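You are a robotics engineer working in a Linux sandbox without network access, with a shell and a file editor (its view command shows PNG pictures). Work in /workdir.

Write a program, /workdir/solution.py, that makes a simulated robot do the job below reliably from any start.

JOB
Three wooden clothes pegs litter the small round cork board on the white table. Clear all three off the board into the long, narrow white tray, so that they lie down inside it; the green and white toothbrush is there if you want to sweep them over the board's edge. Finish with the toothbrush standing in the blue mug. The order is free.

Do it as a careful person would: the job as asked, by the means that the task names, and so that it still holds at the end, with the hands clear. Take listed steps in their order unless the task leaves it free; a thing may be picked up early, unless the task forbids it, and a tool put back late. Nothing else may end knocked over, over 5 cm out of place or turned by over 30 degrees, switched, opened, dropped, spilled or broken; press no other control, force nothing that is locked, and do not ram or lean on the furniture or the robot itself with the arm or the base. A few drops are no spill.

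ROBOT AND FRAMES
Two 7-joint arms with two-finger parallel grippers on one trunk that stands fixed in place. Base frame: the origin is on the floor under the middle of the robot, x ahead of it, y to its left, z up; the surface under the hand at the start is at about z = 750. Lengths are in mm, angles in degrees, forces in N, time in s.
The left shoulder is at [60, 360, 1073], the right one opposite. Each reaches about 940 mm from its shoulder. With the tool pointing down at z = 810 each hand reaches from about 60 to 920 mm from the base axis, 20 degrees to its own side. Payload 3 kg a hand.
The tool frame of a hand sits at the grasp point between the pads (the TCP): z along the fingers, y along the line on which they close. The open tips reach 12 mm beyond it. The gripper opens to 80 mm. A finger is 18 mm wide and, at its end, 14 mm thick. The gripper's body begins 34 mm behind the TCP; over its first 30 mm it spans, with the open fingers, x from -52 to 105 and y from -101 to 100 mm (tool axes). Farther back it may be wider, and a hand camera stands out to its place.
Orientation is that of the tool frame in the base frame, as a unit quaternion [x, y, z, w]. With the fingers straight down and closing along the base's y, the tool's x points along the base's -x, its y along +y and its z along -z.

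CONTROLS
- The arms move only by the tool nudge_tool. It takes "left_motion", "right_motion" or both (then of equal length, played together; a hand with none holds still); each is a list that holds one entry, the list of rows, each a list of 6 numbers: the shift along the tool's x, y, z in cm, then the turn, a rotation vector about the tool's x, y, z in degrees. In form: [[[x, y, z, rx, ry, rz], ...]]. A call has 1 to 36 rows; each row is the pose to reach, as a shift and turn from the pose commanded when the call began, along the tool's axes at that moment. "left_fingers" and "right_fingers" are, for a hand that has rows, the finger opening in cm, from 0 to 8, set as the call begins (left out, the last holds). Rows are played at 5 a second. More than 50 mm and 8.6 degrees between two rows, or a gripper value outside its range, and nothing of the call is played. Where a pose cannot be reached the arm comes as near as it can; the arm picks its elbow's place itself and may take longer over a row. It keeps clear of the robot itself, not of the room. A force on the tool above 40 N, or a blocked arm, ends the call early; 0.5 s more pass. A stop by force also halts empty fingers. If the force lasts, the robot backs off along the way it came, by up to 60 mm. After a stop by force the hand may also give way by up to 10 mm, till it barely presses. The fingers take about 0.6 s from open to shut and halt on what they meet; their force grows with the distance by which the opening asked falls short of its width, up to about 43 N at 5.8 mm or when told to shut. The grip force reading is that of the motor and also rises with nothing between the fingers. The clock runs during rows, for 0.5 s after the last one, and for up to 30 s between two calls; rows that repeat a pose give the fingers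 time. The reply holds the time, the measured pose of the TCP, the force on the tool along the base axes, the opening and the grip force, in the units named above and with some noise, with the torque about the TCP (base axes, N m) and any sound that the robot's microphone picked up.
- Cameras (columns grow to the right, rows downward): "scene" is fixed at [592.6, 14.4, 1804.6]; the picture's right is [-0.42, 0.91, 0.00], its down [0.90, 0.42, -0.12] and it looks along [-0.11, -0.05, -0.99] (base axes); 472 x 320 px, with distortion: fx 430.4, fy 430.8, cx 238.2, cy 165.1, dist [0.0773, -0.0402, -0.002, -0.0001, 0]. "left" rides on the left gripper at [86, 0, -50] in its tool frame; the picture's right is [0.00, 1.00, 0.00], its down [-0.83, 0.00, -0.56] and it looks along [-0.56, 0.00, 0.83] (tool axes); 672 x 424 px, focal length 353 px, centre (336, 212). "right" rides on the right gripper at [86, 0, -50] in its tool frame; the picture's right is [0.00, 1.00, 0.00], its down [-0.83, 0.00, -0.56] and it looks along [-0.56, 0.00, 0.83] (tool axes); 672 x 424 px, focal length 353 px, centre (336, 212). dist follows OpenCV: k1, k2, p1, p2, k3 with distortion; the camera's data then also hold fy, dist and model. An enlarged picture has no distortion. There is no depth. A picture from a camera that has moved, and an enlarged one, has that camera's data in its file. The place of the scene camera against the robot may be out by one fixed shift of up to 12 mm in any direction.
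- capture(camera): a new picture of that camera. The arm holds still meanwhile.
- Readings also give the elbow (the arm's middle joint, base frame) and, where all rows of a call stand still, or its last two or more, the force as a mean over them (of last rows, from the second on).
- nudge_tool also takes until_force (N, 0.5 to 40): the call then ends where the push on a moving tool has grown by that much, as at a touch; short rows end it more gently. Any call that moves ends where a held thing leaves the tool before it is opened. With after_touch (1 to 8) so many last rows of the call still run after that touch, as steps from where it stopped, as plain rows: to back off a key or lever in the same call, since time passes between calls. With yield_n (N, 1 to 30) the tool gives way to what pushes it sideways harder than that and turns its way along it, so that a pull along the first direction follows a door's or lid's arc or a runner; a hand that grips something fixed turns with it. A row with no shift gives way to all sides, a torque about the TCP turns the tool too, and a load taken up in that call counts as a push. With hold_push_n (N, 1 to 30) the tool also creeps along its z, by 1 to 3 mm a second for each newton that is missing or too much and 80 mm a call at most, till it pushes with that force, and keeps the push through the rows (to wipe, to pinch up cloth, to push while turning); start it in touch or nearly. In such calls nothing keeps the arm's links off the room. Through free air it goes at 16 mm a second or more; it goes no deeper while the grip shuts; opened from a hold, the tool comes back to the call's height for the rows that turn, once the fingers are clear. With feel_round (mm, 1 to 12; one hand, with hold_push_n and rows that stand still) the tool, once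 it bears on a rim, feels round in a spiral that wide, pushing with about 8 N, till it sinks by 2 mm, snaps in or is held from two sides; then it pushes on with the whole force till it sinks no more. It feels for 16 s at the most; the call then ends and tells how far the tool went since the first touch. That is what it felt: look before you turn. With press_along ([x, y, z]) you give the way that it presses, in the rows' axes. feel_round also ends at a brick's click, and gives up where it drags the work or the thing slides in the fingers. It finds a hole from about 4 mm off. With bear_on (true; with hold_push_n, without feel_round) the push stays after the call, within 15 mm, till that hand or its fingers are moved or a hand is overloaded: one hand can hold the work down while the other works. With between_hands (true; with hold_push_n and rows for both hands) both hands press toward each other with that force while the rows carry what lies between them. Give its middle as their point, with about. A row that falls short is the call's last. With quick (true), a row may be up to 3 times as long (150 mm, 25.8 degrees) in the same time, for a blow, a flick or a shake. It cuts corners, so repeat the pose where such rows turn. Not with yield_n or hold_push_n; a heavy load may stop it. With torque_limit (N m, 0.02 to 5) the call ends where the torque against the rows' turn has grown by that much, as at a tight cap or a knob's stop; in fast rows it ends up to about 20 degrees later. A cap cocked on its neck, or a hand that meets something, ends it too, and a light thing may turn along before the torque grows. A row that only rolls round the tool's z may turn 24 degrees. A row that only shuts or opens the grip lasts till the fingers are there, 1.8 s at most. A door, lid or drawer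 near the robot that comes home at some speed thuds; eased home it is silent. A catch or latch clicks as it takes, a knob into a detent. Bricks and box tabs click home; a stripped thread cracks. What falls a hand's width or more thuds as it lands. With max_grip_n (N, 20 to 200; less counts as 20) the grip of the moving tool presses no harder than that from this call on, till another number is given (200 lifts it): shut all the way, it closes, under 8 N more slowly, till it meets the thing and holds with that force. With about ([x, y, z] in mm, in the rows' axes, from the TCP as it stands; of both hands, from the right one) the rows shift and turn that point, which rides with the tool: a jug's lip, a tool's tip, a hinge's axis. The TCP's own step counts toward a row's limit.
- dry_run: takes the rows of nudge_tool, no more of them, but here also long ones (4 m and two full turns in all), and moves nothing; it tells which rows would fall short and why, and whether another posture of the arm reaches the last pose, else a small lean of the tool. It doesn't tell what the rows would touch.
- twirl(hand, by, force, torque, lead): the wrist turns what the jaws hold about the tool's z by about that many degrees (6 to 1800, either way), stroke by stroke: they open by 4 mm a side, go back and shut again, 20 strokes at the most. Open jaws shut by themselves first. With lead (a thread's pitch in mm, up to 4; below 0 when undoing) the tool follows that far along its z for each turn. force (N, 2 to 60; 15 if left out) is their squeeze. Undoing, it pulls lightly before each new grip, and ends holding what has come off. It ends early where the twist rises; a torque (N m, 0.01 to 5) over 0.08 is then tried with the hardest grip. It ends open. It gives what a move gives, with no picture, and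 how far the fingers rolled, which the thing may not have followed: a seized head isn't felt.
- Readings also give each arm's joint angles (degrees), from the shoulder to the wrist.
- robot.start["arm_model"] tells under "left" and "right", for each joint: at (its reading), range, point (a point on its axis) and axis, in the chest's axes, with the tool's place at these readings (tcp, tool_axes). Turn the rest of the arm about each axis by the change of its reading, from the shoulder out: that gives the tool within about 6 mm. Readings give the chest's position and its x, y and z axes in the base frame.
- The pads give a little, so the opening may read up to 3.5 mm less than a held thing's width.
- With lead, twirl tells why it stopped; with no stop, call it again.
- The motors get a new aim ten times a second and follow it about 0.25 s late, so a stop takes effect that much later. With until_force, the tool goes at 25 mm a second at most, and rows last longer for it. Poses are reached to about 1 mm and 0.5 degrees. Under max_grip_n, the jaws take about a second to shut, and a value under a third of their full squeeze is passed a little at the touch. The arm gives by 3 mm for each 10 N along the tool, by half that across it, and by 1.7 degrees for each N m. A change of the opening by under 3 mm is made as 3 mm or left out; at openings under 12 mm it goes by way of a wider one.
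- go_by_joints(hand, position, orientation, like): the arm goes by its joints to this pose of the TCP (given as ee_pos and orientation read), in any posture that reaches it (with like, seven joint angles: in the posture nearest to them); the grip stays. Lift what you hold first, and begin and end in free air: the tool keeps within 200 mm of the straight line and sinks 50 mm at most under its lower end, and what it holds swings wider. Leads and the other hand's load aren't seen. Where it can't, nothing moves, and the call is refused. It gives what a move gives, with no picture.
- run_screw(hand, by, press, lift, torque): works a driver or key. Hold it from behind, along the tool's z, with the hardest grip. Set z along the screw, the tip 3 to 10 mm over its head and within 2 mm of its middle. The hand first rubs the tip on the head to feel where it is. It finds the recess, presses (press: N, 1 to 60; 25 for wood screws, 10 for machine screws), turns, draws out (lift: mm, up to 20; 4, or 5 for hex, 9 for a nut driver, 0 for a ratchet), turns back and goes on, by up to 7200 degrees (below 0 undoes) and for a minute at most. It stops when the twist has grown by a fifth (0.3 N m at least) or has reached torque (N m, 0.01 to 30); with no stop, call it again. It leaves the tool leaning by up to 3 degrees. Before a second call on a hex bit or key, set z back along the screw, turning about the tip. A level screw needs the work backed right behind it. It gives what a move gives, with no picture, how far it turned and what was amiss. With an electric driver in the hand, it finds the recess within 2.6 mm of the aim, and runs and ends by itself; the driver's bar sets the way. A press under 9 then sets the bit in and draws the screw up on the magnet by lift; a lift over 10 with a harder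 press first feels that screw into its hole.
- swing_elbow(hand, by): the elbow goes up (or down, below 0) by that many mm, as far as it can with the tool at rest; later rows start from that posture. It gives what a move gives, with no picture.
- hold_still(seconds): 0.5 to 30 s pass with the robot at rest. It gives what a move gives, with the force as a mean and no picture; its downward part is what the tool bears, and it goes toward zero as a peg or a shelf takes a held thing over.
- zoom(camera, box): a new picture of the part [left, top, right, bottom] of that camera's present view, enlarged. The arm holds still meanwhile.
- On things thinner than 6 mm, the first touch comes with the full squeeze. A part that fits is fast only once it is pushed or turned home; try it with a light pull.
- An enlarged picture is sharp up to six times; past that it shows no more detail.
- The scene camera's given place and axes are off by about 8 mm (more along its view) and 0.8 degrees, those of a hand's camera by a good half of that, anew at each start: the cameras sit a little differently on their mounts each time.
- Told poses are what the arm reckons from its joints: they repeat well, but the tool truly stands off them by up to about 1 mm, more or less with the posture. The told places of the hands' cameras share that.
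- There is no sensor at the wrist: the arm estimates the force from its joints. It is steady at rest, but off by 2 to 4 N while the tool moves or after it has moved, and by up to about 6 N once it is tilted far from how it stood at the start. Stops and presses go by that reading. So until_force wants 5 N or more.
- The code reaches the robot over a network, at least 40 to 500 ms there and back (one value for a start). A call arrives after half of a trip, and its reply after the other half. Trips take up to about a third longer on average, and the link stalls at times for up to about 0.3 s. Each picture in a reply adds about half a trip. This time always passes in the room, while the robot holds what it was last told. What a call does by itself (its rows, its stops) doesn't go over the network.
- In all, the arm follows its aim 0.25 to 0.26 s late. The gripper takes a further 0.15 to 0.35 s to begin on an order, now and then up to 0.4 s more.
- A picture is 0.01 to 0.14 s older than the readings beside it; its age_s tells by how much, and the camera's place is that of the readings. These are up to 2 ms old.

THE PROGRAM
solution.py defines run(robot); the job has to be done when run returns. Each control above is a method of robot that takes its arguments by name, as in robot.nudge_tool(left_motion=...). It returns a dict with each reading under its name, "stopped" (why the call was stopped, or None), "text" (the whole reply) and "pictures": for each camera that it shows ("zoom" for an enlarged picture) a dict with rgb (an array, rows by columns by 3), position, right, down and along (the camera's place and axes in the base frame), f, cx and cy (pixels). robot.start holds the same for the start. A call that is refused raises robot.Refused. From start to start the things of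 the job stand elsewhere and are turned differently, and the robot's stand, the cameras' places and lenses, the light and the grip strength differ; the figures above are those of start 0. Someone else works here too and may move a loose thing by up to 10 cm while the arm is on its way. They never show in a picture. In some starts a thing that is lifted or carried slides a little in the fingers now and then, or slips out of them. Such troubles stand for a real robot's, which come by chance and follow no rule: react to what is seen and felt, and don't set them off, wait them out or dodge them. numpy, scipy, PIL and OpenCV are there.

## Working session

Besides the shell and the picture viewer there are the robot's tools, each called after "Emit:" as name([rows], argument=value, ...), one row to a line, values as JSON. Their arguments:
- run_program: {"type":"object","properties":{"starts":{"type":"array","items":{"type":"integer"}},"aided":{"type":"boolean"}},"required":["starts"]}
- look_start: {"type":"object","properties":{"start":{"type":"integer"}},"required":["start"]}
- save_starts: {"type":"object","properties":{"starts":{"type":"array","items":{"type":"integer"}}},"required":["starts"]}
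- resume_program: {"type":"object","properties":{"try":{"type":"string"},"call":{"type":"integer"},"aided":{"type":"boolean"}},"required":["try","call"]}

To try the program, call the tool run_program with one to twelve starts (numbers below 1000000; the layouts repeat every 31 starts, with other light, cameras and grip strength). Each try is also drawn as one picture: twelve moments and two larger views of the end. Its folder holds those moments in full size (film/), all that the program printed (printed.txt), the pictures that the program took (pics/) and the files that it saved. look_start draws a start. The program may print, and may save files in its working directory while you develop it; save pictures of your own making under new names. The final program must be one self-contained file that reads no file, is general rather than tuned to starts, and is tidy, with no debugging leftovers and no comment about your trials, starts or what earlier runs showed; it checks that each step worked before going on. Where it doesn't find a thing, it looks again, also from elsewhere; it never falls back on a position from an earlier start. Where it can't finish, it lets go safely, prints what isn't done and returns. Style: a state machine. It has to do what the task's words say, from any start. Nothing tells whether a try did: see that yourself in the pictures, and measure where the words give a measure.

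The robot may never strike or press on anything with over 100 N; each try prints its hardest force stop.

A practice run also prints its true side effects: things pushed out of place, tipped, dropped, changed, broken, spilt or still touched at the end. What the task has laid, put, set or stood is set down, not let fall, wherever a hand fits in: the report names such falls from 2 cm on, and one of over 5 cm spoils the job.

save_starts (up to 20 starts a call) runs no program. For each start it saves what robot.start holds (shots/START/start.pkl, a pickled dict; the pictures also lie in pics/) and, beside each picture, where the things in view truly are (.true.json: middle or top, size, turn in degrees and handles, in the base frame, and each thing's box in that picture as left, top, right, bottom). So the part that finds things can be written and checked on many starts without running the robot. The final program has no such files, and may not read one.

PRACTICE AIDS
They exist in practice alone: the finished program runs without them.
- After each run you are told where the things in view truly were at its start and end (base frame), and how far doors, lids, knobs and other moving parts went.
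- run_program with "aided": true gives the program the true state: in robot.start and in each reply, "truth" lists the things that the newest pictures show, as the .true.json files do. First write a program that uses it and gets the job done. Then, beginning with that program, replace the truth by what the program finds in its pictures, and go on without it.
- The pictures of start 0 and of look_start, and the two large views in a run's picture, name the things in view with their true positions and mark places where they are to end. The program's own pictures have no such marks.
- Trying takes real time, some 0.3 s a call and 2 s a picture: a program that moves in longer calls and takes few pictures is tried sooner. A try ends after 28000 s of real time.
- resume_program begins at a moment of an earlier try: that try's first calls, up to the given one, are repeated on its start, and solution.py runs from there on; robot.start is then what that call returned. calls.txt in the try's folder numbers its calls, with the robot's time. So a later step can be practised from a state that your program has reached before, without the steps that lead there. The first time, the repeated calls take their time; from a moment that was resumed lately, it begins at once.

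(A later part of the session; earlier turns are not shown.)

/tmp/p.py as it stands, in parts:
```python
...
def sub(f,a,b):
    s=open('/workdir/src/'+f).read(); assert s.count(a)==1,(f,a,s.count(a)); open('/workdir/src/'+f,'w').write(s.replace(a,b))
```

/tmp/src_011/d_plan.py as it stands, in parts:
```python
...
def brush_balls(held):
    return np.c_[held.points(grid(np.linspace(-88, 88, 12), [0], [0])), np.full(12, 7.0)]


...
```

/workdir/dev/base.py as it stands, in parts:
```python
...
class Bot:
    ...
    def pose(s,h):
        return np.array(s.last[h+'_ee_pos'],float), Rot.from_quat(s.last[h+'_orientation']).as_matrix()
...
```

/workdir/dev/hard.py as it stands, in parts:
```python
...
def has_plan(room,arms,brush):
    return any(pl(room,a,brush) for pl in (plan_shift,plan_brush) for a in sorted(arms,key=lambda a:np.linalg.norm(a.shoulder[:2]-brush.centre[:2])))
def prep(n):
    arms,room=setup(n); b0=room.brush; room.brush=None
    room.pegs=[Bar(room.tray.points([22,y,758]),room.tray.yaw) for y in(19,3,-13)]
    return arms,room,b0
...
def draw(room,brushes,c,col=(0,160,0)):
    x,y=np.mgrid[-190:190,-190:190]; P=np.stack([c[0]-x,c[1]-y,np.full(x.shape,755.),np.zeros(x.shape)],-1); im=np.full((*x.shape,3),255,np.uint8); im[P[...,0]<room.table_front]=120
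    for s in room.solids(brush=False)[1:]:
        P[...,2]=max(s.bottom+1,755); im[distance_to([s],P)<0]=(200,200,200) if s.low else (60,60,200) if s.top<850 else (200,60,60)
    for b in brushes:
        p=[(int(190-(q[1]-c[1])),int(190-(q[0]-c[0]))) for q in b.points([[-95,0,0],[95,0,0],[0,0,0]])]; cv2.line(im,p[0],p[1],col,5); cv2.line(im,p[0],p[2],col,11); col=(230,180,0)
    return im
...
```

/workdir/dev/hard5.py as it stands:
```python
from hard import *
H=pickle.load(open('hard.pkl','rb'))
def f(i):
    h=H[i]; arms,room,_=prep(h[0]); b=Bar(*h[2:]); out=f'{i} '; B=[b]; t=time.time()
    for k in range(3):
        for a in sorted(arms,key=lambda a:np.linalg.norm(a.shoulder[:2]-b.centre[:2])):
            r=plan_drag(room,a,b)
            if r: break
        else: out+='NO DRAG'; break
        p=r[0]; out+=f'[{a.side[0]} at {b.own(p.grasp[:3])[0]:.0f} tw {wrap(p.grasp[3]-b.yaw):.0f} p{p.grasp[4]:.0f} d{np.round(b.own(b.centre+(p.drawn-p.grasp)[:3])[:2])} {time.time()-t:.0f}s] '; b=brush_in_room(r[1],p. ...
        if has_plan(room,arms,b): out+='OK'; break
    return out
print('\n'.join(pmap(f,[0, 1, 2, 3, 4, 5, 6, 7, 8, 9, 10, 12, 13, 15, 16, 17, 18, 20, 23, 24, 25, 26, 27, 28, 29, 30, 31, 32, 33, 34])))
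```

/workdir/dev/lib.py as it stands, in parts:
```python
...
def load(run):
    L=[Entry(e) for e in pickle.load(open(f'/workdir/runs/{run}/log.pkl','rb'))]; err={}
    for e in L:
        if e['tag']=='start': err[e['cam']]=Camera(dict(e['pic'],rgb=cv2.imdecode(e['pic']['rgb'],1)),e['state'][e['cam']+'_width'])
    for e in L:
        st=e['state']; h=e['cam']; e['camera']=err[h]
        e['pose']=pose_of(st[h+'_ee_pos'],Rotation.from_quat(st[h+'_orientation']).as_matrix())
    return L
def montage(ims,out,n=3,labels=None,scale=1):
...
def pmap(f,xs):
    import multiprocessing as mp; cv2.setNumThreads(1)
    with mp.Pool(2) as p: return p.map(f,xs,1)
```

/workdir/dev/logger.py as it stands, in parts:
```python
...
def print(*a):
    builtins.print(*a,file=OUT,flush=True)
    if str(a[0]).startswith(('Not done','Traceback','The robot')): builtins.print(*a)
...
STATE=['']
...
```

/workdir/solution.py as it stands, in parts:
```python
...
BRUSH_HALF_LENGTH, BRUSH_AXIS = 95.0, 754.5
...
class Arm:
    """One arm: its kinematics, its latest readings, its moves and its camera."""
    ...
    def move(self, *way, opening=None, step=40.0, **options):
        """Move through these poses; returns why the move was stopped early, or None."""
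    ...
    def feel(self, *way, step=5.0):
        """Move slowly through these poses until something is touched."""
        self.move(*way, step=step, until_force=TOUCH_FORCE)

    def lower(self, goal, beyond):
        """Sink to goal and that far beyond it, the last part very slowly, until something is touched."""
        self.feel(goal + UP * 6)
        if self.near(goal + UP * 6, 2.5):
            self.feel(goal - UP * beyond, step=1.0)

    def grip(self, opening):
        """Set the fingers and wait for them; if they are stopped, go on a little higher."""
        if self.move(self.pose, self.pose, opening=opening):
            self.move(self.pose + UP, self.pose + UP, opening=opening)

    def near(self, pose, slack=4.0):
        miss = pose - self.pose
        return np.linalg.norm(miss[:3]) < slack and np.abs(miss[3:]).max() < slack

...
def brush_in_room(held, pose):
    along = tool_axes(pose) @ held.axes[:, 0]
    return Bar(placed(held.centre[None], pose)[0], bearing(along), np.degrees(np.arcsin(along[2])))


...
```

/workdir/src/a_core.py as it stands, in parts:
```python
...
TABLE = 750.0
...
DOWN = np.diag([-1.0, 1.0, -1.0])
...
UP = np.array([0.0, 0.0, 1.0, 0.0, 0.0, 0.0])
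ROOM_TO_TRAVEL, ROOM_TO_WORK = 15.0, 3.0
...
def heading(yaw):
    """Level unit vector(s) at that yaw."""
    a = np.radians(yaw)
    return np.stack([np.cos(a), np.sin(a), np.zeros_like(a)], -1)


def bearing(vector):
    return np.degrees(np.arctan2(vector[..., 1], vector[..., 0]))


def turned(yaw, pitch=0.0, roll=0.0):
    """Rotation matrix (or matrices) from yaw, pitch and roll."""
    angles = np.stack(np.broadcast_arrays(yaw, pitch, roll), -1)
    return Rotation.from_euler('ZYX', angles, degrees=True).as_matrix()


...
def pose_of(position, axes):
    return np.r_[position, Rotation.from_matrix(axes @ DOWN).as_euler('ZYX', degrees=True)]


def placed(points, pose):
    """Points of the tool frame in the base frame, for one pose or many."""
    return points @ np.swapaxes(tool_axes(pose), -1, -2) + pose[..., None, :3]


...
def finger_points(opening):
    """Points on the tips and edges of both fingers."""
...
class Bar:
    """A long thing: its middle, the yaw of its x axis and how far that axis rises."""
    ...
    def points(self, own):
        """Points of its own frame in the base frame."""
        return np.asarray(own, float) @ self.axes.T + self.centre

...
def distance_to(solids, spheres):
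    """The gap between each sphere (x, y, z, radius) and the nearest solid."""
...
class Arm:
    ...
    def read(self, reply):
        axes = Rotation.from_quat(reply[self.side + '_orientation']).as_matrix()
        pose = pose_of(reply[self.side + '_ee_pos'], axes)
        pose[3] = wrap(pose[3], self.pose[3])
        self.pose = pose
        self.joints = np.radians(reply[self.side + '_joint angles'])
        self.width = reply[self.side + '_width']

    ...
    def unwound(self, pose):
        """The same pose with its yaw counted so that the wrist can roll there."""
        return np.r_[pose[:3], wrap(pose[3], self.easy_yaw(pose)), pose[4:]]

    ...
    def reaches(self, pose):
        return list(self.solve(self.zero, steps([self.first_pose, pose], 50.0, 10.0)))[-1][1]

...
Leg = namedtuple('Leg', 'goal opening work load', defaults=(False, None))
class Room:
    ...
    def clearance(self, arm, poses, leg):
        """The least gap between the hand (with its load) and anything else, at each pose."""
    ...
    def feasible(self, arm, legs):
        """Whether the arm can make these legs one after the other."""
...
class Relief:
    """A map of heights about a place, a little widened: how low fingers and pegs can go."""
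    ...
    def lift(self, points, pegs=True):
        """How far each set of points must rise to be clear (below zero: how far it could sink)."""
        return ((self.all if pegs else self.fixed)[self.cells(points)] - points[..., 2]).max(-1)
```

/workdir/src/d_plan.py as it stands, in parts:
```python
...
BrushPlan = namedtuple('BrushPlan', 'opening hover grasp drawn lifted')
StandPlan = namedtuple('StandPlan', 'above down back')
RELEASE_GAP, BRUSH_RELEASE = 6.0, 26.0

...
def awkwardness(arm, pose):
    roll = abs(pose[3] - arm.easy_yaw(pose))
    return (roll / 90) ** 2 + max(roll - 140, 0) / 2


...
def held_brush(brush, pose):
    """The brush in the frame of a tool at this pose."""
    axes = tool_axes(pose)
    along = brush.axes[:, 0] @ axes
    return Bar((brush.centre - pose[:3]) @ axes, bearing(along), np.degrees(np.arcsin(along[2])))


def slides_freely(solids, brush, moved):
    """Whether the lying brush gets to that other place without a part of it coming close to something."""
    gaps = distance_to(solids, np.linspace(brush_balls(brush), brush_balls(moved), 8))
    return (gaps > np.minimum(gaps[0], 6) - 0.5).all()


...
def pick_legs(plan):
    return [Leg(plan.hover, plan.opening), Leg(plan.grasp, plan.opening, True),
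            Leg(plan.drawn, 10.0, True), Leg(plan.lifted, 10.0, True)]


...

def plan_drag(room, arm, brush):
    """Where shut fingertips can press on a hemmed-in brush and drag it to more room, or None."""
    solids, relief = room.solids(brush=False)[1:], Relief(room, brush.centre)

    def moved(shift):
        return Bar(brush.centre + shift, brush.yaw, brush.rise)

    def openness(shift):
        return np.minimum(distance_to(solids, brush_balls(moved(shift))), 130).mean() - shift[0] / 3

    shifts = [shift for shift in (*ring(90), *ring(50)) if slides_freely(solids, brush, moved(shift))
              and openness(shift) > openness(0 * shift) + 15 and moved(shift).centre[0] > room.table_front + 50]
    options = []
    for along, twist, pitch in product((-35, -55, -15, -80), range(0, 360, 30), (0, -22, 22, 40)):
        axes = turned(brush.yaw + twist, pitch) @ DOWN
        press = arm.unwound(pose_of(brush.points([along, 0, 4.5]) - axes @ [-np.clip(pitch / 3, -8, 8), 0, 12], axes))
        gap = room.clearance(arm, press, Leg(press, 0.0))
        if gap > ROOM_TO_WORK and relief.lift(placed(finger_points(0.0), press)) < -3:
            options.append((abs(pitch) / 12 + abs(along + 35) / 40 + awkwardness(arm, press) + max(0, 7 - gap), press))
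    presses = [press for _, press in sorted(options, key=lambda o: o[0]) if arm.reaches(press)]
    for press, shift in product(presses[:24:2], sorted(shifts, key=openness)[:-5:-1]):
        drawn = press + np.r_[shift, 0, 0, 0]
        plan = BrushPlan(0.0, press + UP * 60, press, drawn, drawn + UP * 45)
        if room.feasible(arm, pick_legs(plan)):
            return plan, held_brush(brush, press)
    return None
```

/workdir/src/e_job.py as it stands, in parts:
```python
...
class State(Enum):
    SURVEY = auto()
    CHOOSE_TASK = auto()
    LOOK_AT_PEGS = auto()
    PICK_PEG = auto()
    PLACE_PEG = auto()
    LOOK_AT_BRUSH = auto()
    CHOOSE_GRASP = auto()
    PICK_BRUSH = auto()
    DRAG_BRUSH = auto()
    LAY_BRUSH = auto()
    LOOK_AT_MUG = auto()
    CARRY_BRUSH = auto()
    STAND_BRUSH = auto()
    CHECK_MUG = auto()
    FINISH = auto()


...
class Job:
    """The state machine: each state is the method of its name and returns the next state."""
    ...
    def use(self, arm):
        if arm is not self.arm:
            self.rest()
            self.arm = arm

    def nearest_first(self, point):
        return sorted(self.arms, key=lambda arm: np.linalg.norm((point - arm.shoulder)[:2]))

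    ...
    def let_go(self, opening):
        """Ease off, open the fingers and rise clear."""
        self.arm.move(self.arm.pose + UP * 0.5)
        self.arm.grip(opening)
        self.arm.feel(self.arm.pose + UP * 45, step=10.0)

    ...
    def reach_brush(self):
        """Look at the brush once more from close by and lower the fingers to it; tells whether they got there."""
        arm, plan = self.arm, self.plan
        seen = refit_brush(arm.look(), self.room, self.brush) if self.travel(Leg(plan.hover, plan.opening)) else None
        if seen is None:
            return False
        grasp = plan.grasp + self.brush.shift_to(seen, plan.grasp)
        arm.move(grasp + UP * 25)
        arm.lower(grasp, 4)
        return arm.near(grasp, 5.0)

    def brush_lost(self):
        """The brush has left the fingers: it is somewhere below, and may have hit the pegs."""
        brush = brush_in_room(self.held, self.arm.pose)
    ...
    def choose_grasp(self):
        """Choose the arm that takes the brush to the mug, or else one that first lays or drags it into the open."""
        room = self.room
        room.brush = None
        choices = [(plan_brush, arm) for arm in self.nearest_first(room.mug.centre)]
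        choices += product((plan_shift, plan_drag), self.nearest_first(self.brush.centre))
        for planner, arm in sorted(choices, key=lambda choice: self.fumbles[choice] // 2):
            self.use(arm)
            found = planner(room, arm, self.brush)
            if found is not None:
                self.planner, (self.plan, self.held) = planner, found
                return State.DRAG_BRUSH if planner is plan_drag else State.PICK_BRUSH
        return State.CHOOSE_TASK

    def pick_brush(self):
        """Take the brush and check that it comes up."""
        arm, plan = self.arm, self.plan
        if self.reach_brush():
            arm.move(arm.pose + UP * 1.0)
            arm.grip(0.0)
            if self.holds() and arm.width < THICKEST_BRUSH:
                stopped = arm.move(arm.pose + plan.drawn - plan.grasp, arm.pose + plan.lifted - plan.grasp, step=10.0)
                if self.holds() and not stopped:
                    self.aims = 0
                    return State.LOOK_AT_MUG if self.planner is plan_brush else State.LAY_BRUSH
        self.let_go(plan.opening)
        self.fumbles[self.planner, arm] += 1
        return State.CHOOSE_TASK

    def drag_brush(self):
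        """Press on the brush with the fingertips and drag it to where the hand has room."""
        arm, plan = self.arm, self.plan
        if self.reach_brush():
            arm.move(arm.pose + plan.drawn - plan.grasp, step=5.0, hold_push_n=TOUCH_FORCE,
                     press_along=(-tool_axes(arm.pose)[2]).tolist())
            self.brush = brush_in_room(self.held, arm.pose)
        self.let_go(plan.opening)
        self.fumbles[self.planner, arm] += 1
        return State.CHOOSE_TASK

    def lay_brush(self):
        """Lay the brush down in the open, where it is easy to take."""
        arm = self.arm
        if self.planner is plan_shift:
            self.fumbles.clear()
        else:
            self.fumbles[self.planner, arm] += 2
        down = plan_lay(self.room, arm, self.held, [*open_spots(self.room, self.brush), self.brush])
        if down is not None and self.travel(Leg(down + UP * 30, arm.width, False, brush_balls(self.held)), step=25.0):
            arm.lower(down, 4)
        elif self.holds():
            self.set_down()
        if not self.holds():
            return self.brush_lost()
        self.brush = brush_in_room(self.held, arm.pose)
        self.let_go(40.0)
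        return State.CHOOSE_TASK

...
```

```bash
cd /workdir; cp src/d_plan.py /tmp/d_plan_drag.py; cp src/e_job.py /tmp/e_job_drag.py; python - <<'E'
s=open('src/d_plan.py').read()
i=s.index('def plan_drag(')
s=s[:i]+'''def plan_rake(room, arm, brush):
    """Where the fingertips can go down behind a hemmed-in brush and push it to more room, or None."""
    solids, relief, options = room.solids(brush=False)[1:], Relief(room, brush.centre), []

    def openness(lying):
        return np.minimum(distance_to(solids, brush_balls(lying)), 130).mean() - lying.centre[0] / 3

    for side, skew, length, flip, pitch in product((90, -90), (0, -20, 20, -40, 40), (80, 45), (0, 180), (0, -22, 22, 40)):
        across, push = heading(brush.yaw + side), heading(brush.yaw + side + skew)
        moved = Bar(brush.centre + length * push, brush.yaw + skew)
        gain = openness(moved) - openness(brush)
        if gain < 10 or moved.centre[0] < room.table_front + 50 or not slides_freely(solids, brush, moved):
            continue
        axes = turned(bearing(push) + flip, pitch) @ DOWN
        fingers = finger_points(RAKE_OPENING) @ axes.T
        tips = fingers[fingers[:, 2] < fingers[:, 2].min() + 14]
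        behind = brush.centre - ((tips @ across).max() + 10) * across
        start = arm.unwound(pose_of([*behind[:2], TABLE + 2 - fingers[:, 2].min()], axes))
        end = start + np.r_[moved.centre - behind - ((tips @ push).max() + 5) * push, 0, 0, 0]
        gap = room.clearance(arm, start, Leg(start, RAKE_OPENING, True))
        if gap > ROOM_TO_WORK and relief.lift(placed(finger_points(RAKE_OPENING), np.linspace(start, end, 20))).max() < 0:
            cost = abs(pitch) / 20 + awkwardness(arm, start) + max(0, 7 - gap) - gain / 10
            options.append((cost, BrushPlan(RAKE_OPENING, start + UP * 60, start, end, end + UP * 45), moved))
    for _, plan, moved in sorted(options, key=lambda o: o[0])[:20]:
        if room.feasible(arm, pick_legs(plan)):
            return plan, held_brush(moved, plan.drawn)
    return None
'''
s=s.replace("RELEASE_GAP, BRUSH_RELEASE = 6.0, 26.0","RELEASE_GAP, BRUSH_RELEASE, RAKE_OPENING = 6.0, 26.0, 30.0")
open('src/d_plan.py','w').write(s)
E
cd dev; sed -i 's/plan_drag/plan_rake/' hard5.py; head -20 lib.py; time python hard5.py
```

```text
import os; os.environ['OMP_NUM_THREADS']='1'; os.environ['OPENBLAS_NUM_THREADS']='1'
import glob,pickle,sys,time,json
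sys.path.insert(0,'/workdir/dev')
for _f in sorted(glob.glob('/workdir/src/*.py')): exec(compile(open(_f).read(),_f,'exec'),globals())
exec(open('/workdir/dev/truth.py').read(),globals())
np.set_printoptions(suppress=True,linewidth=200,precision=1)
class Entry(dict):
    def __missing__(e,k):
        assert k=='view'
        pic=dict(e['pic']); pic['rgb']=cv2.imdecode(pic['rgb'],1)
        v=e['view']=View(pic,e['camera'],e['state'][e['cam']+'_width']); v.rgb=pic['rgb'].astype(np.float32); return v
def load(run):
    L=[Entry(e) for e in pickle.load(open(f'/workdir/runs/{run}/log.pkl','rb'))]; err={}
    for e in L:
        if e['tag']=='start': err[e['cam']]=Camera(dict(e['pic'],rgb=cv2.imdecode(e['pic']['rgb'],1)),e['state'][e['cam']+'_width'])
    for e in L:
        st=e['state']; h=e['cam']; e['camera']=err[h]
        e['pose']=pose_of(st[h+'_ee_pos'],Rotation.from_quat(st[h+'_orientation']).as_matrix())
    return L
def montage(ims,out,n=3,labels=None,scale=1):
0 NO DRAG
1 NO DRAG
2 NO DRAG
3 NO DRAG
4 NO DRAG
5 NO DRAG
6 NO DRAG
7 NO DRAG
8 NO DRAG
9 NO DRAG
10 NO DRAG
12 NO DRAG
13 NO DRAG
15 NO DRAG
16 NO DRAG
17 NO DRAG
18 NO DRAG
20 NO DRAG
23 NO DRAG
24 NO DRAG
25 NO DRAG
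26 NO DRAG
27 NO DRAG
28 NO DRAG
29 NO DRAG
30 NO DRAG
31 NO DRAG
32 NO DRAG
33 NO DRAG
34 NO DRAG
real	0m20.589s
user	0m37.925s
sys	0m1.653s
```

```bash
cd /workdir/dev; cat > hard6.py <<'E'
from hard import *
H=pickle.load(open('hard.pkl','rb'))
idx=[0, 1, 2, 3, 4, 5, 6, 7, 8, 9, 10, 12, 13, 15, 16, 17, 18, 20, 23, 24, 25, 26, 27, 28, 29, 30, 31, 32, 33, 34]
montage([draw(prep(H[i][0])[1],[Bar(*H[i][2:])],H[i][2]) for i in idx],'m.png',8,[f'{i} {H[i][0]} {H[i][1]} r{H[i][4]:.0f}' for i in idx],0.5)
def f(i):
    h=H[i]; arms,room,_=prep(h[0]); brush=Bar(*h[2:]); arm=sorted(arms,key=lambda a:np.linalg.norm(a.shoulder[:2]-brush.centre[:2]))[0]
    solids, relief = room.solids(brush=False)[1:], Relief(room, brush.centre); C=Counter(); G=[]
    def openness(lying): return np.minimum(distance_to(solids, brush_balls(lying)), 130).mean() - lying.centre[0] / 3
    for side, skew, length, flip, pitch in product((90, -90), (0, -20, 20, -40, 40), (80, 45), (0, 180), (0, -22, 22, 40)):
        across, push = heading(brush.yaw + side), heading(brush.yaw + side + skew)
        moved = Bar(brush.centre + length * push, brush.yaw + skew)
        gain = openness(moved) - openness(brush)
        if gain < 10: C['gain']+=1; continue
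        if moved.centre[0] < room.table_front + 50: C['front']+=1; continue
        if not slides_freely(solids, brush, moved): C['slide']+=1; continue
        axes = turned(bearing(push) + flip, pitch) @ DOWN
        fingers = finger_points(RAKE_OPENING) @ axes.T
        tips = fingers[fingers[:, 2] < fingers[:, 2].min() + 14]
        behind = brush.centre - ((tips @ across).max() + 10) * across
        start = arm.unwound(pose_of([*behind[:2], TABLE + 2 - fingers[:, 2].min()], axes))
        end = start + np.r_[moved.centre - behind - ((tips @ push).max() + 5) * push, 0, 0, 0]
        gap = room.clearance(arm, start, Leg(start, RAKE_OPENING, True)); G.append(gap)
        if gap<=ROOM_TO_WORK: C['gap']+=1; continue
        l=relief.lift(placed(finger_points(RAKE_OPENING), np.linspace(start, end, 20))).max()
        if l>=0: C['relief']+=1; continue
        C['ok']+=1
    return f'{i} {dict(C)} {max(G,default=-99):.0f}'
print('\n'.join(pmap(f,idx)))
E
python hard6.py
```

```text
0 {'gap': 78, 'ok': 2, 'gain': 80} 11
1 {'slide': 24, 'gap': 24, 'gain': 112} -25
2 {'gain': 104, 'slide': 16, 'gap': 40} -25
3 {'gain': 136, 'slide': 24} -99
4 {'gain': 80, 'gap': 80} -10
5 {'gain': 80, 'gap': 80} -4
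6 {'gain': 80, 'gap': 80} -8
7 {'gain': 80, 'gap': 80} -21
8 {'gain': 160} -99
9 {'gain': 152, 'slide': 8} -99
10 {'gain': 80, 'gap': 72, 'slide': 8} -1
12 {'gain': 104, 'gap': 17, 'ok': 23, 'slide': 16} 20
13 {'gap': 80, 'gain': 80} 2
15 {'gain': 80, 'gap': 64, 'slide': 16} 1
16 {'gap': 72, 'slide': 8, 'gain': 80} -6
17 {'gain': 80, 'gap': 80} 0
18 {'gap': 64, 'slide': 16, 'gain': 80} -14
20 {'gain': 144, 'slide': 16} -99
23 {'gain': 80, 'gap': 72, 'slide': 8} 2
24 {'gap': 72, 'slide': 8, 'gain': 80} 2
25 {'gap': 54, 'ok': 18, 'slide': 8, 'gain': 80} 17
26 {'gap': 80, 'gain': 80} -30
27 {'gain': 152, 'gap': 6, 'ok': 2} 14
28 {'gain': 72, 'slide': 8, 'gap': 80} -9
29 {'gain': 136, 'gap': 16, 'slide': 8} -12
30 {'gain': 80, 'gap': 80} -9
31 {'gain': 160} -99
32 {'gap': 80, 'gain': 80} -10
33 {'slide': 64, 'gain': 88, 'gap': 8} -47
34 {'gain': 152, 'slide': 8} -99
```

View /workdir/view/m.png

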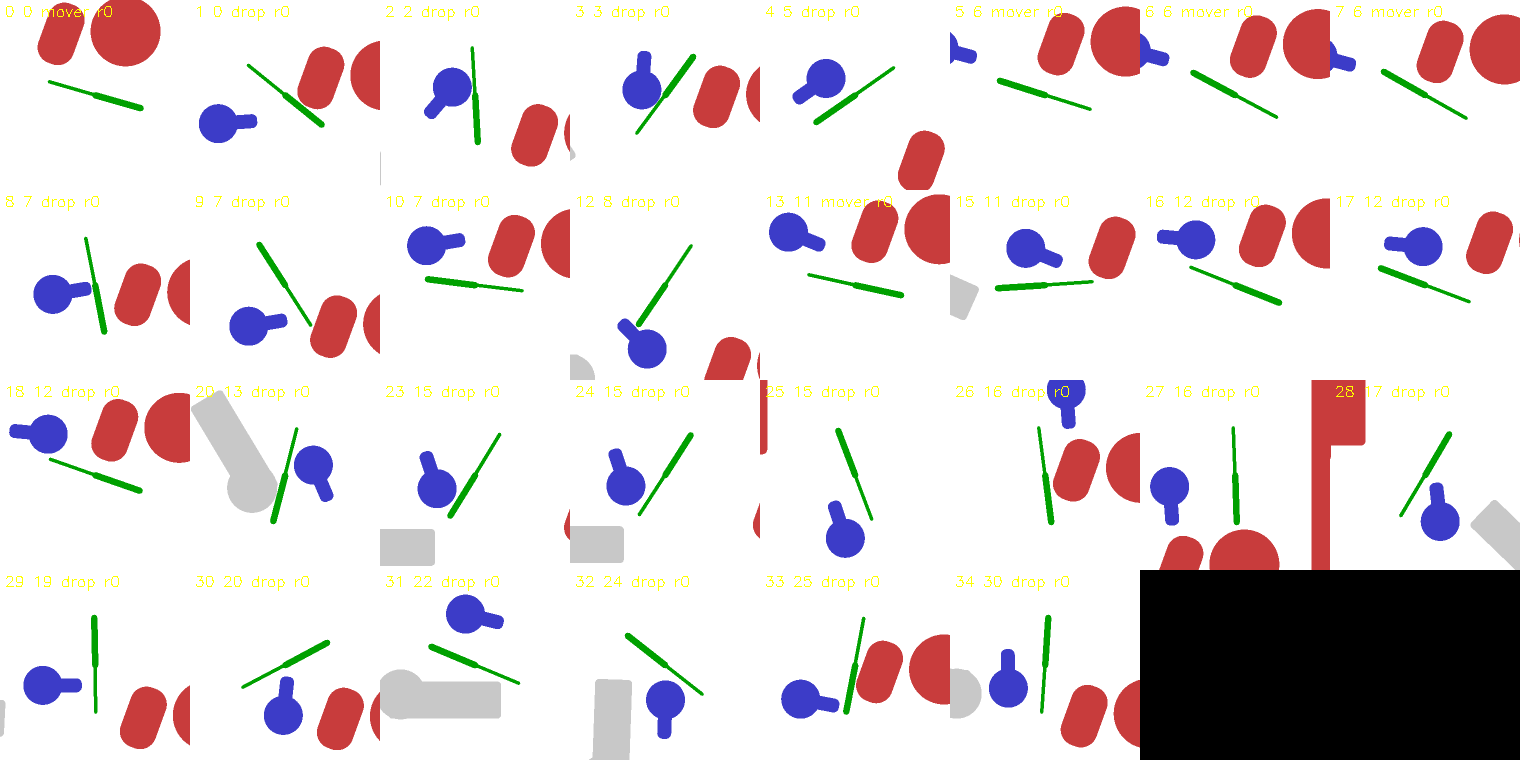

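```bash
cd /workdir/dev; sed -i 's/(0, 180), (0, -22, 22, 40)):/(0, 180), (0, -22, 25, 40, 50)):/' ../src/d_plan.py hard6.py; python hard6.py; time python hard5.py
```

```text
0 {'gap': 92, 'ok': 8, 'gain': 100} 11
1 {'slide': 30, 'gap': 30, 'gain': 140} -24
2 {'gain': 130, 'slide': 20, 'gap': 50} -25
3 {'gain': 170, 'slide': 30} -99
4 {'gain': 100, 'gap': 100} -9
5 {'gain': 100, 'gap': 100} -4
6 {'gain': 100, 'gap': 100} -8
7 {'gain': 100, 'gap': 100} -21
8 {'gain': 200} -99
9 {'gain': 190, 'slide': 10} -99
10 {'gain': 100, 'gap': 90, 'slide': 10} 0
12 {'gain': 130, 'gap': 22, 'ok': 28, 'slide': 20} 22
13 {'gap': 100, 'gain': 100} 2
15 {'gain': 100, 'gap': 80, 'slide': 20} 1
16 {'gap': 90, 'slide': 10, 'gain': 100} -6
17 {'gain': 100, 'gap': 100} 0
18 {'gap': 80, 'slide': 20, 'gain': 100} -14
20 {'gain': 180, 'slide': 20} -99
23 {'gain': 100, 'gap': 90, 'slide': 10} 2
24 {'gap': 90, 'slide': 10, 'gain': 100} 2
25 {'gap': 66, 'ok': 24, 'slide': 10, 'gain': 100} 17
26 {'gap': 100, 'gain': 100} -30
27 {'gain': 190, 'gap': 8, 'ok': 2} 14
28 {'gain': 90, 'slide': 10, 'gap': 100} -9
29 {'gain': 170, 'gap': 20, 'slide': 10} -12
30 {'gain': 100, 'gap': 100} -9
31 {'gain': 200} -99
32 {'gap': 100, 'gain': 100} -10
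33 {'slide': 80, 'gain': 110, 'gap': 10} -47
34 {'gain': 190, 'slide': 10} -99
0 NO DRAG
1 NO DRAG
2 NO DRAG
3 NO DRAG
4 NO DRAG
5 NO DRAG
6 NO DRAG
7 NO DRAG
8 NO DRAG
9 NO DRAG
10 NO DRAG
12 NO DRAG
13 NO DRAG
15 NO DRAG
16 NO DRAG
17 NO DRAG
18 NO DRAG
20 NO DRAG
23 NO DRAG
24 NO DRAG
25 NO DRAG
26 NO DRAG
27 NO DRAG
28 NO DRAG
29 NO DRAG
30 NO DRAG
31 NO DRAG
32 NO DRAG
33 NO DRAG
34 NO DRAG
real	0m20.589s
user	0m38.550s
sys	0m1.375s
```

```bash
cd /workdir/dev; cat hard4.py; cat > hard7.py <<'E'
from hard import *
H=pickle.load(open('hard.pkl','rb'))
idx=[0, 1, 2, 3, 4, 5, 6, 7, 8, 9, 10, 12, 13, 15, 16, 17, 18, 20, 23, 24, 25, 26, 27, 28, 29, 30, 31, 32, 33, 34]
def f(i):
    h=H[i]; arms,room,_=prep(h[0]); brush=Bar(*h[2:]); out=f'{i} '
    solids, relief = room.solids(brush=False)[1:], Relief(room, brush.centre)
    def openness(lying): return np.minimum(distance_to(solids, brush_balls(lying)), 130).mean() - lying.centre[0] / 3
    for arm in sorted(arms,key=lambda a:np.linalg.norm(a.shoulder[:2]-brush.centre[:2])):
      opts=[]
      for along,side,turn in product((-80,-55,55,80),(1,-1),(50,30)):
        pivot=-np.sign(along)*(np.hypot(along,95)-abs(along)); yaw=brush.yaw+side*np.sign(along)*turn
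        moved=Bar(brush.points([pivot,0,0])-pivot*heading(yaw),yaw); across=side*brush.axes[:,1]
        if not slides_freely(solids,brush,moved): continue
        gain=openness(moved)-openness(brush)
        if gain<0: continue
        for tw,pitch in product(range(0,360,30),(0,-22,25,40,50)):
            axes=turned(brush.yaw+tw,pitch)@DOWN; fingers=finger_points(0.)@axes.T; tips=fingers[fingers[:,2]<fingers[:,2].min()+14]
            behind=brush.points([along,0,0])-((tips@across).max()+10)*across
            start=arm.unwound(pose_of([*behind[:2],TABLE+2-fingers[:,2].min()],axes)); a2=side*moved.axes[:,1]
            end=start+np.r_[moved.points([along,0,0])-behind-((tips@a2).max()+5)*a2,0,0,0]
            gap=room.clearance(arm,start,Leg(start,0.))
            if gap>1 and room.clearance(arm,start,Leg(start,0.,True))>3 and arm.reaches(start): opts.append((abs(pitch)/20+awkwardness(arm,start)-gain/10,BrushPlan(0.,start+UP*60,start,end,end+UP*45),moved,(along,side,turn,tw,pitch)))
      for _,p,m,k in sorted(opts,key=lambda o:o[0])[:20]:
        if room.feasible(arm,pick_legs(p)): return out+f'{arm.side} {k} -> {has_plan(room,arms,m)}'
      out+=f'{len(opts)} '
    return out
print('\n'.join(pmap(f,idx)))
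E
time python hard7.py
```

```text
from hard import *
H=pickle.load(open('hard.pkl','rb'))
def f(i):
    h=H[i]; arms,room,_=prep(h[0]); t=time.time(); return i,has_plan(room,arms,Bar(*h[2:])),round(time.time()-t)
R=pmap(f,range(len(H))); print([i for i,o,_ in R if not o],[t for *_,t in R])
0 right (-55, 1, 50, 60, 40) -> True
1 0 0 
2 4 0 
3 right (80, 1, 30, 0, 50) -> True
4 58 4 
5 right (-55, -1, 50, 270, 50) -> True
6 right (55, -1, 50, 270, 40) -> True
7 right (55, -1, 50, 270, 40) -> True
8 3 0 
9 9 0 
10 right (-55, -1, 30, 270, 40) -> True
12 3 0 
13 right (-55, 1, 50, 60, 40) -> True
15 right (-80, -1, 50, 270, 40) -> True
16 right (55, 1, 50, 90, 40) -> True
17 right (-80, -1, 50, 270, 40) -> True
18 0 0 
20 0 0 
23 0 0 
24 0 0 
25 0 0 
26 right (80, 1, 30, 90, 50) -> True
27 13 0 
28 0 0 
29 0 0 
30 right (80, -1, 30, 0, 50) -> False
31 1 1 
32 0 0 
33 0 0 
34 14 0 
real	0m57.636s
user	1m43.750s
sys	0m1.360s
```

```bash
cd /workdir; python - <<'E'
exec(open('/tmp/p.py').read())
s=open('src/d_plan.py').read()
i=s.index('def plan_rake(')
s=s[:i]+'''def swung(brush, along, turn):
    """The lying brush after a sideways push at that place along it has turned it by that angle."""
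    pivot = along - np.sign(along) * np.hypot(along, BRUSH_HALF_LENGTH)
    return Bar(brush.points([pivot, 0, 0]) - pivot * heading(brush.yaw + turn), brush.yaw + turn)


def beside(brush, along, side, axes, spare):
    """The pose with these axes at which shut fingertips, just over the table, push the brush to that side."""
    fingers, push = finger_points(0.0) @ axes.T, side * brush.axes[:, 1]
    tips = fingers[fingers[:, 2] < fingers[:, 2].min() + 14]
    x, y, _ = brush.points([along, 0, 0]) - ((tips @ push).max() + spare) * push
    return pose_of([x, y, TABLE + 2 - tips[:, 2].min()], axes)


def plan_swing(room, arm, brush):
    """A push that swings one end of a hemmed-in brush into the open, or None."""
    relief, solids, options = Relief(room, brush.centre), room.solids(brush=False)[1:], []

    def openness(lying):
        return np.minimum(distance_to(solids, brush_balls(lying)), 130).mean() - lying.centre[0] / 3

    for along, turn in product((-80, -55, 55, 80), (-50, 50, -30, 30)):
        moved = swung(brush, along, turn)
        gain = openness(moved) - openness(brush)
        if gain < 0 or moved.centre[0] < room.table_front + 30 or not slides_freely(solids, brush, moved):
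            continue
        for twist, pitch in product(range(0, 360, 30), (0, -22, 25, 40, 50)):
            axes, side = turned(brush.yaw + twist, pitch) @ DOWN, np.sign(along * turn)
            start = arm.unwound(beside(brush, along, side, axes, 12))
            end = np.r_[beside(moved, along, side, axes, 5)[:3], start[3:]]
            if (room.clearance(arm, start, Leg(start, 0.0, True)) > ROOM_TO_WORK
                    and relief.lift(placed(finger_points(0.0), np.linspace(start, end, 20))).max() < 0):
                cost = abs(pitch) / 20 + awkwardness(arm, start) - gain / 10
                options.append((cost, BrushPlan(0.0, start + UP * 60, start, end, end + UP * 45), moved))
    for _, plan, moved in sorted(options, key=lambda o: o[0])[:60]:
        if room.feasible(arm, pick_legs(plan)):
            return plan, held_brush(moved, plan.drawn)
    return None
'''
s=s.replace("RELEASE_GAP, BRUSH_RELEASE, RAKE_OPENING = 6.0, 26.0, 30.0","RELEASE_GAP, BRUSH_RELEASE = 6.0, 26.0")
open('src/d_plan.py','w').write(s)
s=open('src/e_job.py').read()
i=s.index('    def drag_brush('); j=s.index('    def lay_brush(')
s=s[:i]+'''    def swing_brush(self):
        """Push one end of the brush along the table to where the hand has room."""
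        arm, plan = self.arm, self.plan
        if self.reach_brush():
            arm.feel(arm.pose + plan.drawn - plan.grasp)
            self.brush = brush_in_room(self.held, arm.pose)
        self.let_go(plan.opening)
        self.fumbles[self.planner, arm] += 1
        return State.CHOOSE_TASK

'''+s[j:]
s=s.replace('DRAG_BRUSH','SWING_BRUSH').replace('plan_drag','plan_swing').replace('first lays or drags it','first lays or swings it')
open('src/e_job.py','w').write(s)
sub('e_job.py','''        arm.lower(grasp, 4)
        return arm.near(grasp, 5.0)
''','''        arm.lower(grasp, 4)
        reached = arm.near(grasp, 5.0)
        arm.move(arm.pose + UP * 1.0)
        return reached
''')
sub('e_job.py','''        if self.reach_brush():
            arm.move(arm.pose + UP * 1.0)
            arm.grip(0.0)''','''        if self.reach_brush():
            arm.grip(0.0)''')
E
cd dev; sed -i 's/plan_rake/plan_swing/; s/NO DRAG/NO SWING/' hard5.py; time python hard5.py
cat > dragtest.py <<'E'

# development only: swing the brush to and fro with several stances
MOST_BRUSH_LOOKS=30
_cg=Job.choose_grasp
Job.look_at_pegs=lambda job:(setattr(job,'pegs_done',True),State.CHOOSE_TASK)[1]
ST=[(-55,90,40),(55,90,50),(-80,60,40),(80,90,50),(-55,0,-22),(80,0,50),(55,120,0),(-80,90,25)]
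def choose_grasp(job):
    room=job.room; room.brush=None; b=job.brush
    if not ST: return _cg(job)
    along,twist,pitch=ST.pop(0); solids=room.solids(brush=False)[1:]
    for arm in job.nearest_first(b.centre):
        job.use(arm)
        for turn in sorted((-50,50),key=lambda t:np.linalg.norm(swung(b,along,t).centre[:2]-[430,-120])):
          side=np.sign(along*turn); m=swung(b,along,turn)
          if distance_to(solids,brush_balls(m)).min()<25 or m.centre[0]<room.table_front+70: continue
          for tw in sorted((twist,-twist,180-twist,180+twist),key=lambda tw:side*b.axes[:,1]@heading(b.yaw+tw)*-np.sign(pitch+.1)):
            axes = turned(b.yaw + tw, pitch) @ DOWN
            start = arm.unwound(beside(b, along, side, axes, 12)); end = np.r_[beside(m, along, side, axes, 5)[:3], start[3:]]
            plan=BrushPlan(0.,start+UP*60,start,end,end+UP*45)
            if room.feasible(arm,pick_legs(plan)):
                job.planner,job.plan,job.held=plan_swing,plan,held_brush(m,end); print('  ** SWING',along,tw,pitch,'side',side,'to',np.round(m.centre),round(m.yaw)); return State.SWING_BRUSH
    return State.CHOOSE_GRASP
Job.choose_grasp=choose_grasp
_mv=Arm.move
def mv(self,*w,**k):
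    p=self.pose.copy(); o=_mv(self,*w,**k)
    if STATE[0]=='SWING_BRUSH' and (o or np.linalg.norm((w[-1]-p)[:2])>20 and p[2]<800): print('     move',np.round(p[:3],1),'->',np.round(self.pose[:3],1),'aim',np.round(w[-1][:3],1),o and o[:60])
    return o
Arm.move=mv
E
cd ..; cat src/*.py dev/logger.py dev/dragtest.py > solution.py
```

```text
0 [r at -55 tw 60 p40 d[26. 99.] 1s] OK
1 NO SWING
2 NO SWING
3 [r at 80 tw 0 p50 d[-4. 67.] 1s] OK
4 NO SWING
5 [r at -55 tw -90 p50 d[ 22. -92.] 1s] OK
6 [r at 55 tw -90 p40 d[-23. -91.] 2s] OK
7 [r at 55 tw -90 p40 d[-23. -91.] 2s] OK
8 NO SWING
9 NO SWING
10 [r at -55 tw -90 p40 d[  5. -59.] 1s] OK
12 NO SWING
13 [r at 55 tw 90 p40 d[-23.  91.] 2s] OK
15 [r at -80 tw -90 p40 d[  28. -102.] 1s] OK
16 [r at 55 tw 90 p40 d[-23.  91.] 1s] OK
17 [r at -80 tw -90 p40 d[  28. -102.] 1s] OK
18 NO SWING
20 NO SWING
23 NO SWING
24 NO SWING
25 NO SWING
26 [r at 80 tw 90 p50 d[-6. 66.] 1s] OK
27 NO SWING
28 NO SWING
29 NO SWING
30 [r at 80 tw 0 p50 d[ -4. -67.] 2s] NO SWING
31 NO SWING
32 NO SWING
33 NO SWING
34 NO SWING
real	1m0.987s
user	1m52.551s
sys	0m1.543s
```

Emit:
run_program(starts=[21,26], aided=true)

```text
start 21: the program ran to its end; ended at 357 s after 189 calls; force stops 0; side effects: none; picture: runs/018_start21/film.png
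truly, at the start (base frame, mm): clothes peg middle [668.0, 151.0, 784.0], turned 162.0 degrees; drip tray middle [578.0, 156.0, 761.0], turned 163.0 degrees; clothes peg middle [650.0, 98.0, 784.0], turned 162.0 degrees; clothes peg middle [659.0, 124.0, 784.0], turned 162.0 degrees; old toothbrush middle [409.0, -174.0, 758.0], turned 110.0 degrees; mug middle [689.0, -46.0, 797.0], turned 103.0 degrees; blue cold water paddle middle [850.0, 348.0, 950.0], turned to -0.0 degrees (shut 0.0, open 20.0); red hot water paddle middle [854.0, 451.0, 950.0], turned to -0.0 degrees (shut 0.0, open 20.0); spray bottle middle [537.0, -370.0, 885.0], turned -20.0 degrees; coaster middle [659.0, 118.0, 776.0], turned 161.0 degrees
truly, at the end (base frame, mm): clothes peg middle [668.0, 151.0, 784.0], turned 162.0 degrees; drip tray middle [578.0, 156.0, 761.0], turned 163.0 degrees; clothes peg middle [650.0, 98.0, 784.0], turned 162.0 degrees; clothes peg middle [659.0, 124.0, 784.0], turned 162.0 degrees; old toothbrush middle [698.0, -43.0, 837.0], turned 75.0 degrees; mug middle [689.0, -46.0, 797.0], turned 103.0 degrees; spray bottle trigger middle [502.0, -358.0, 975.0], turned to -0.0 degrees (shut 0.0, open 20.0); spray bottle middle [537.0, -370.0, 885.0], turned -20.0 degrees; measuring jug middle [542.0, -525.0, 822.0], turned -90.0 degrees; blue cold water paddle middle [850.0, 348.0, 950.0], turned to -0.0 degrees (shut 0.0, open 20.0)
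truly, parts that move: blue cold water paddle turns from 0 (shut) to 20 (open) degrees: -0 at the start, -0 to -0 on the way, -0 at the end; red hot water paddle turns from 0 (shut) to 20 (open) degrees: -0 at the start, -0 to -0 on the way, -0 at the end; spray bottle trigger turns from 0 (shut) to 20 (open) degrees: -0 at the start, -0 to -0 on the way, -0 at the end

start 26: the program ran to its end; ended at 344 s after 211 calls; force stops 2, the hardest at 40 N; side effects: none; picture: runs/018_start26/film.png
truly, at the start (base frame, mm): clothes peg middle [701.0, 182.0, 784.0], turned 173.0 degrees; drip tray middle [612.0, 168.0, 761.0], turned 174.0 degrees; clothes peg middle [694.0, 126.0, 784.0], turned 173.0 degrees; clothes peg middle [697.0, 154.0, 784.0], turned 173.0 degrees; old toothbrush middle [475.0, -135.0, 758.0], turned 65.0 degrees; mug middle [680.0, -84.0, 797.0], turned -16.0 degrees; spray bottle trigger middle [580.0, -309.0, 975.0], turned to -0.0 degrees (shut 0.0, open 20.0); spray bottle middle [615.0, -321.0, 885.0], turned -20.0 degrees; blue cold water paddle middle [850.0, 348.0, 950.0], turned to -0.0 degrees (shut 0.0, open 20.0); coaster middle [699.0, 148.0, 776.0], turned 173.0 degrees; measuring jug middle [620.0, -476.0, 822.0], turned -90.0 degrees
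truly, at the end (base frame, mm): clothes peg middle [701.0, 182.0, 784.0], turned 173.0 degrees; drip tray middle [612.0, 168.0, 761.0], turned 174.0 degrees; clothes peg middle [694.0, 126.0, 784.0], turned 173.0 degrees; clothes peg middle [697.0, 154.0, 784.0], turned 173.0 degrees; old toothbrush middle [668.0, -60.0, 838.0], turned 73.0 degrees; mug middle [680.0, -84.0, 797.0], turned -16.0 degrees; spray bottle trigger middle [580.0, -309.0, 975.0], turned to -0.0 degrees (shut 0.0, open 20.0); spray bottle middle [615.0, -321.0, 885.0], turned -20.0 degrees; measuring jug middle [620.0, -476.0, 822.0], turned -90.0 degrees; blue cold water paddle middle [850.0, 348.0, 950.0], turned to -0.0 degrees (shut 0.0, open 20.0)
truly, parts that move: spray bottle trigger turns from 0 (shut) to 20 (open) degrees: -0 at the start, -0 to -0 on the way, -0 at the end; blue cold water paddle turns from 0 (shut) to 20 (open) degrees: -0 at the start, -0 to -0 on the way, -0 at the end; red hot water paddle turns from 0 (shut) to 20 (open) degrees: -0 at the start, -0 to -0 on the way, -0 at the end
```

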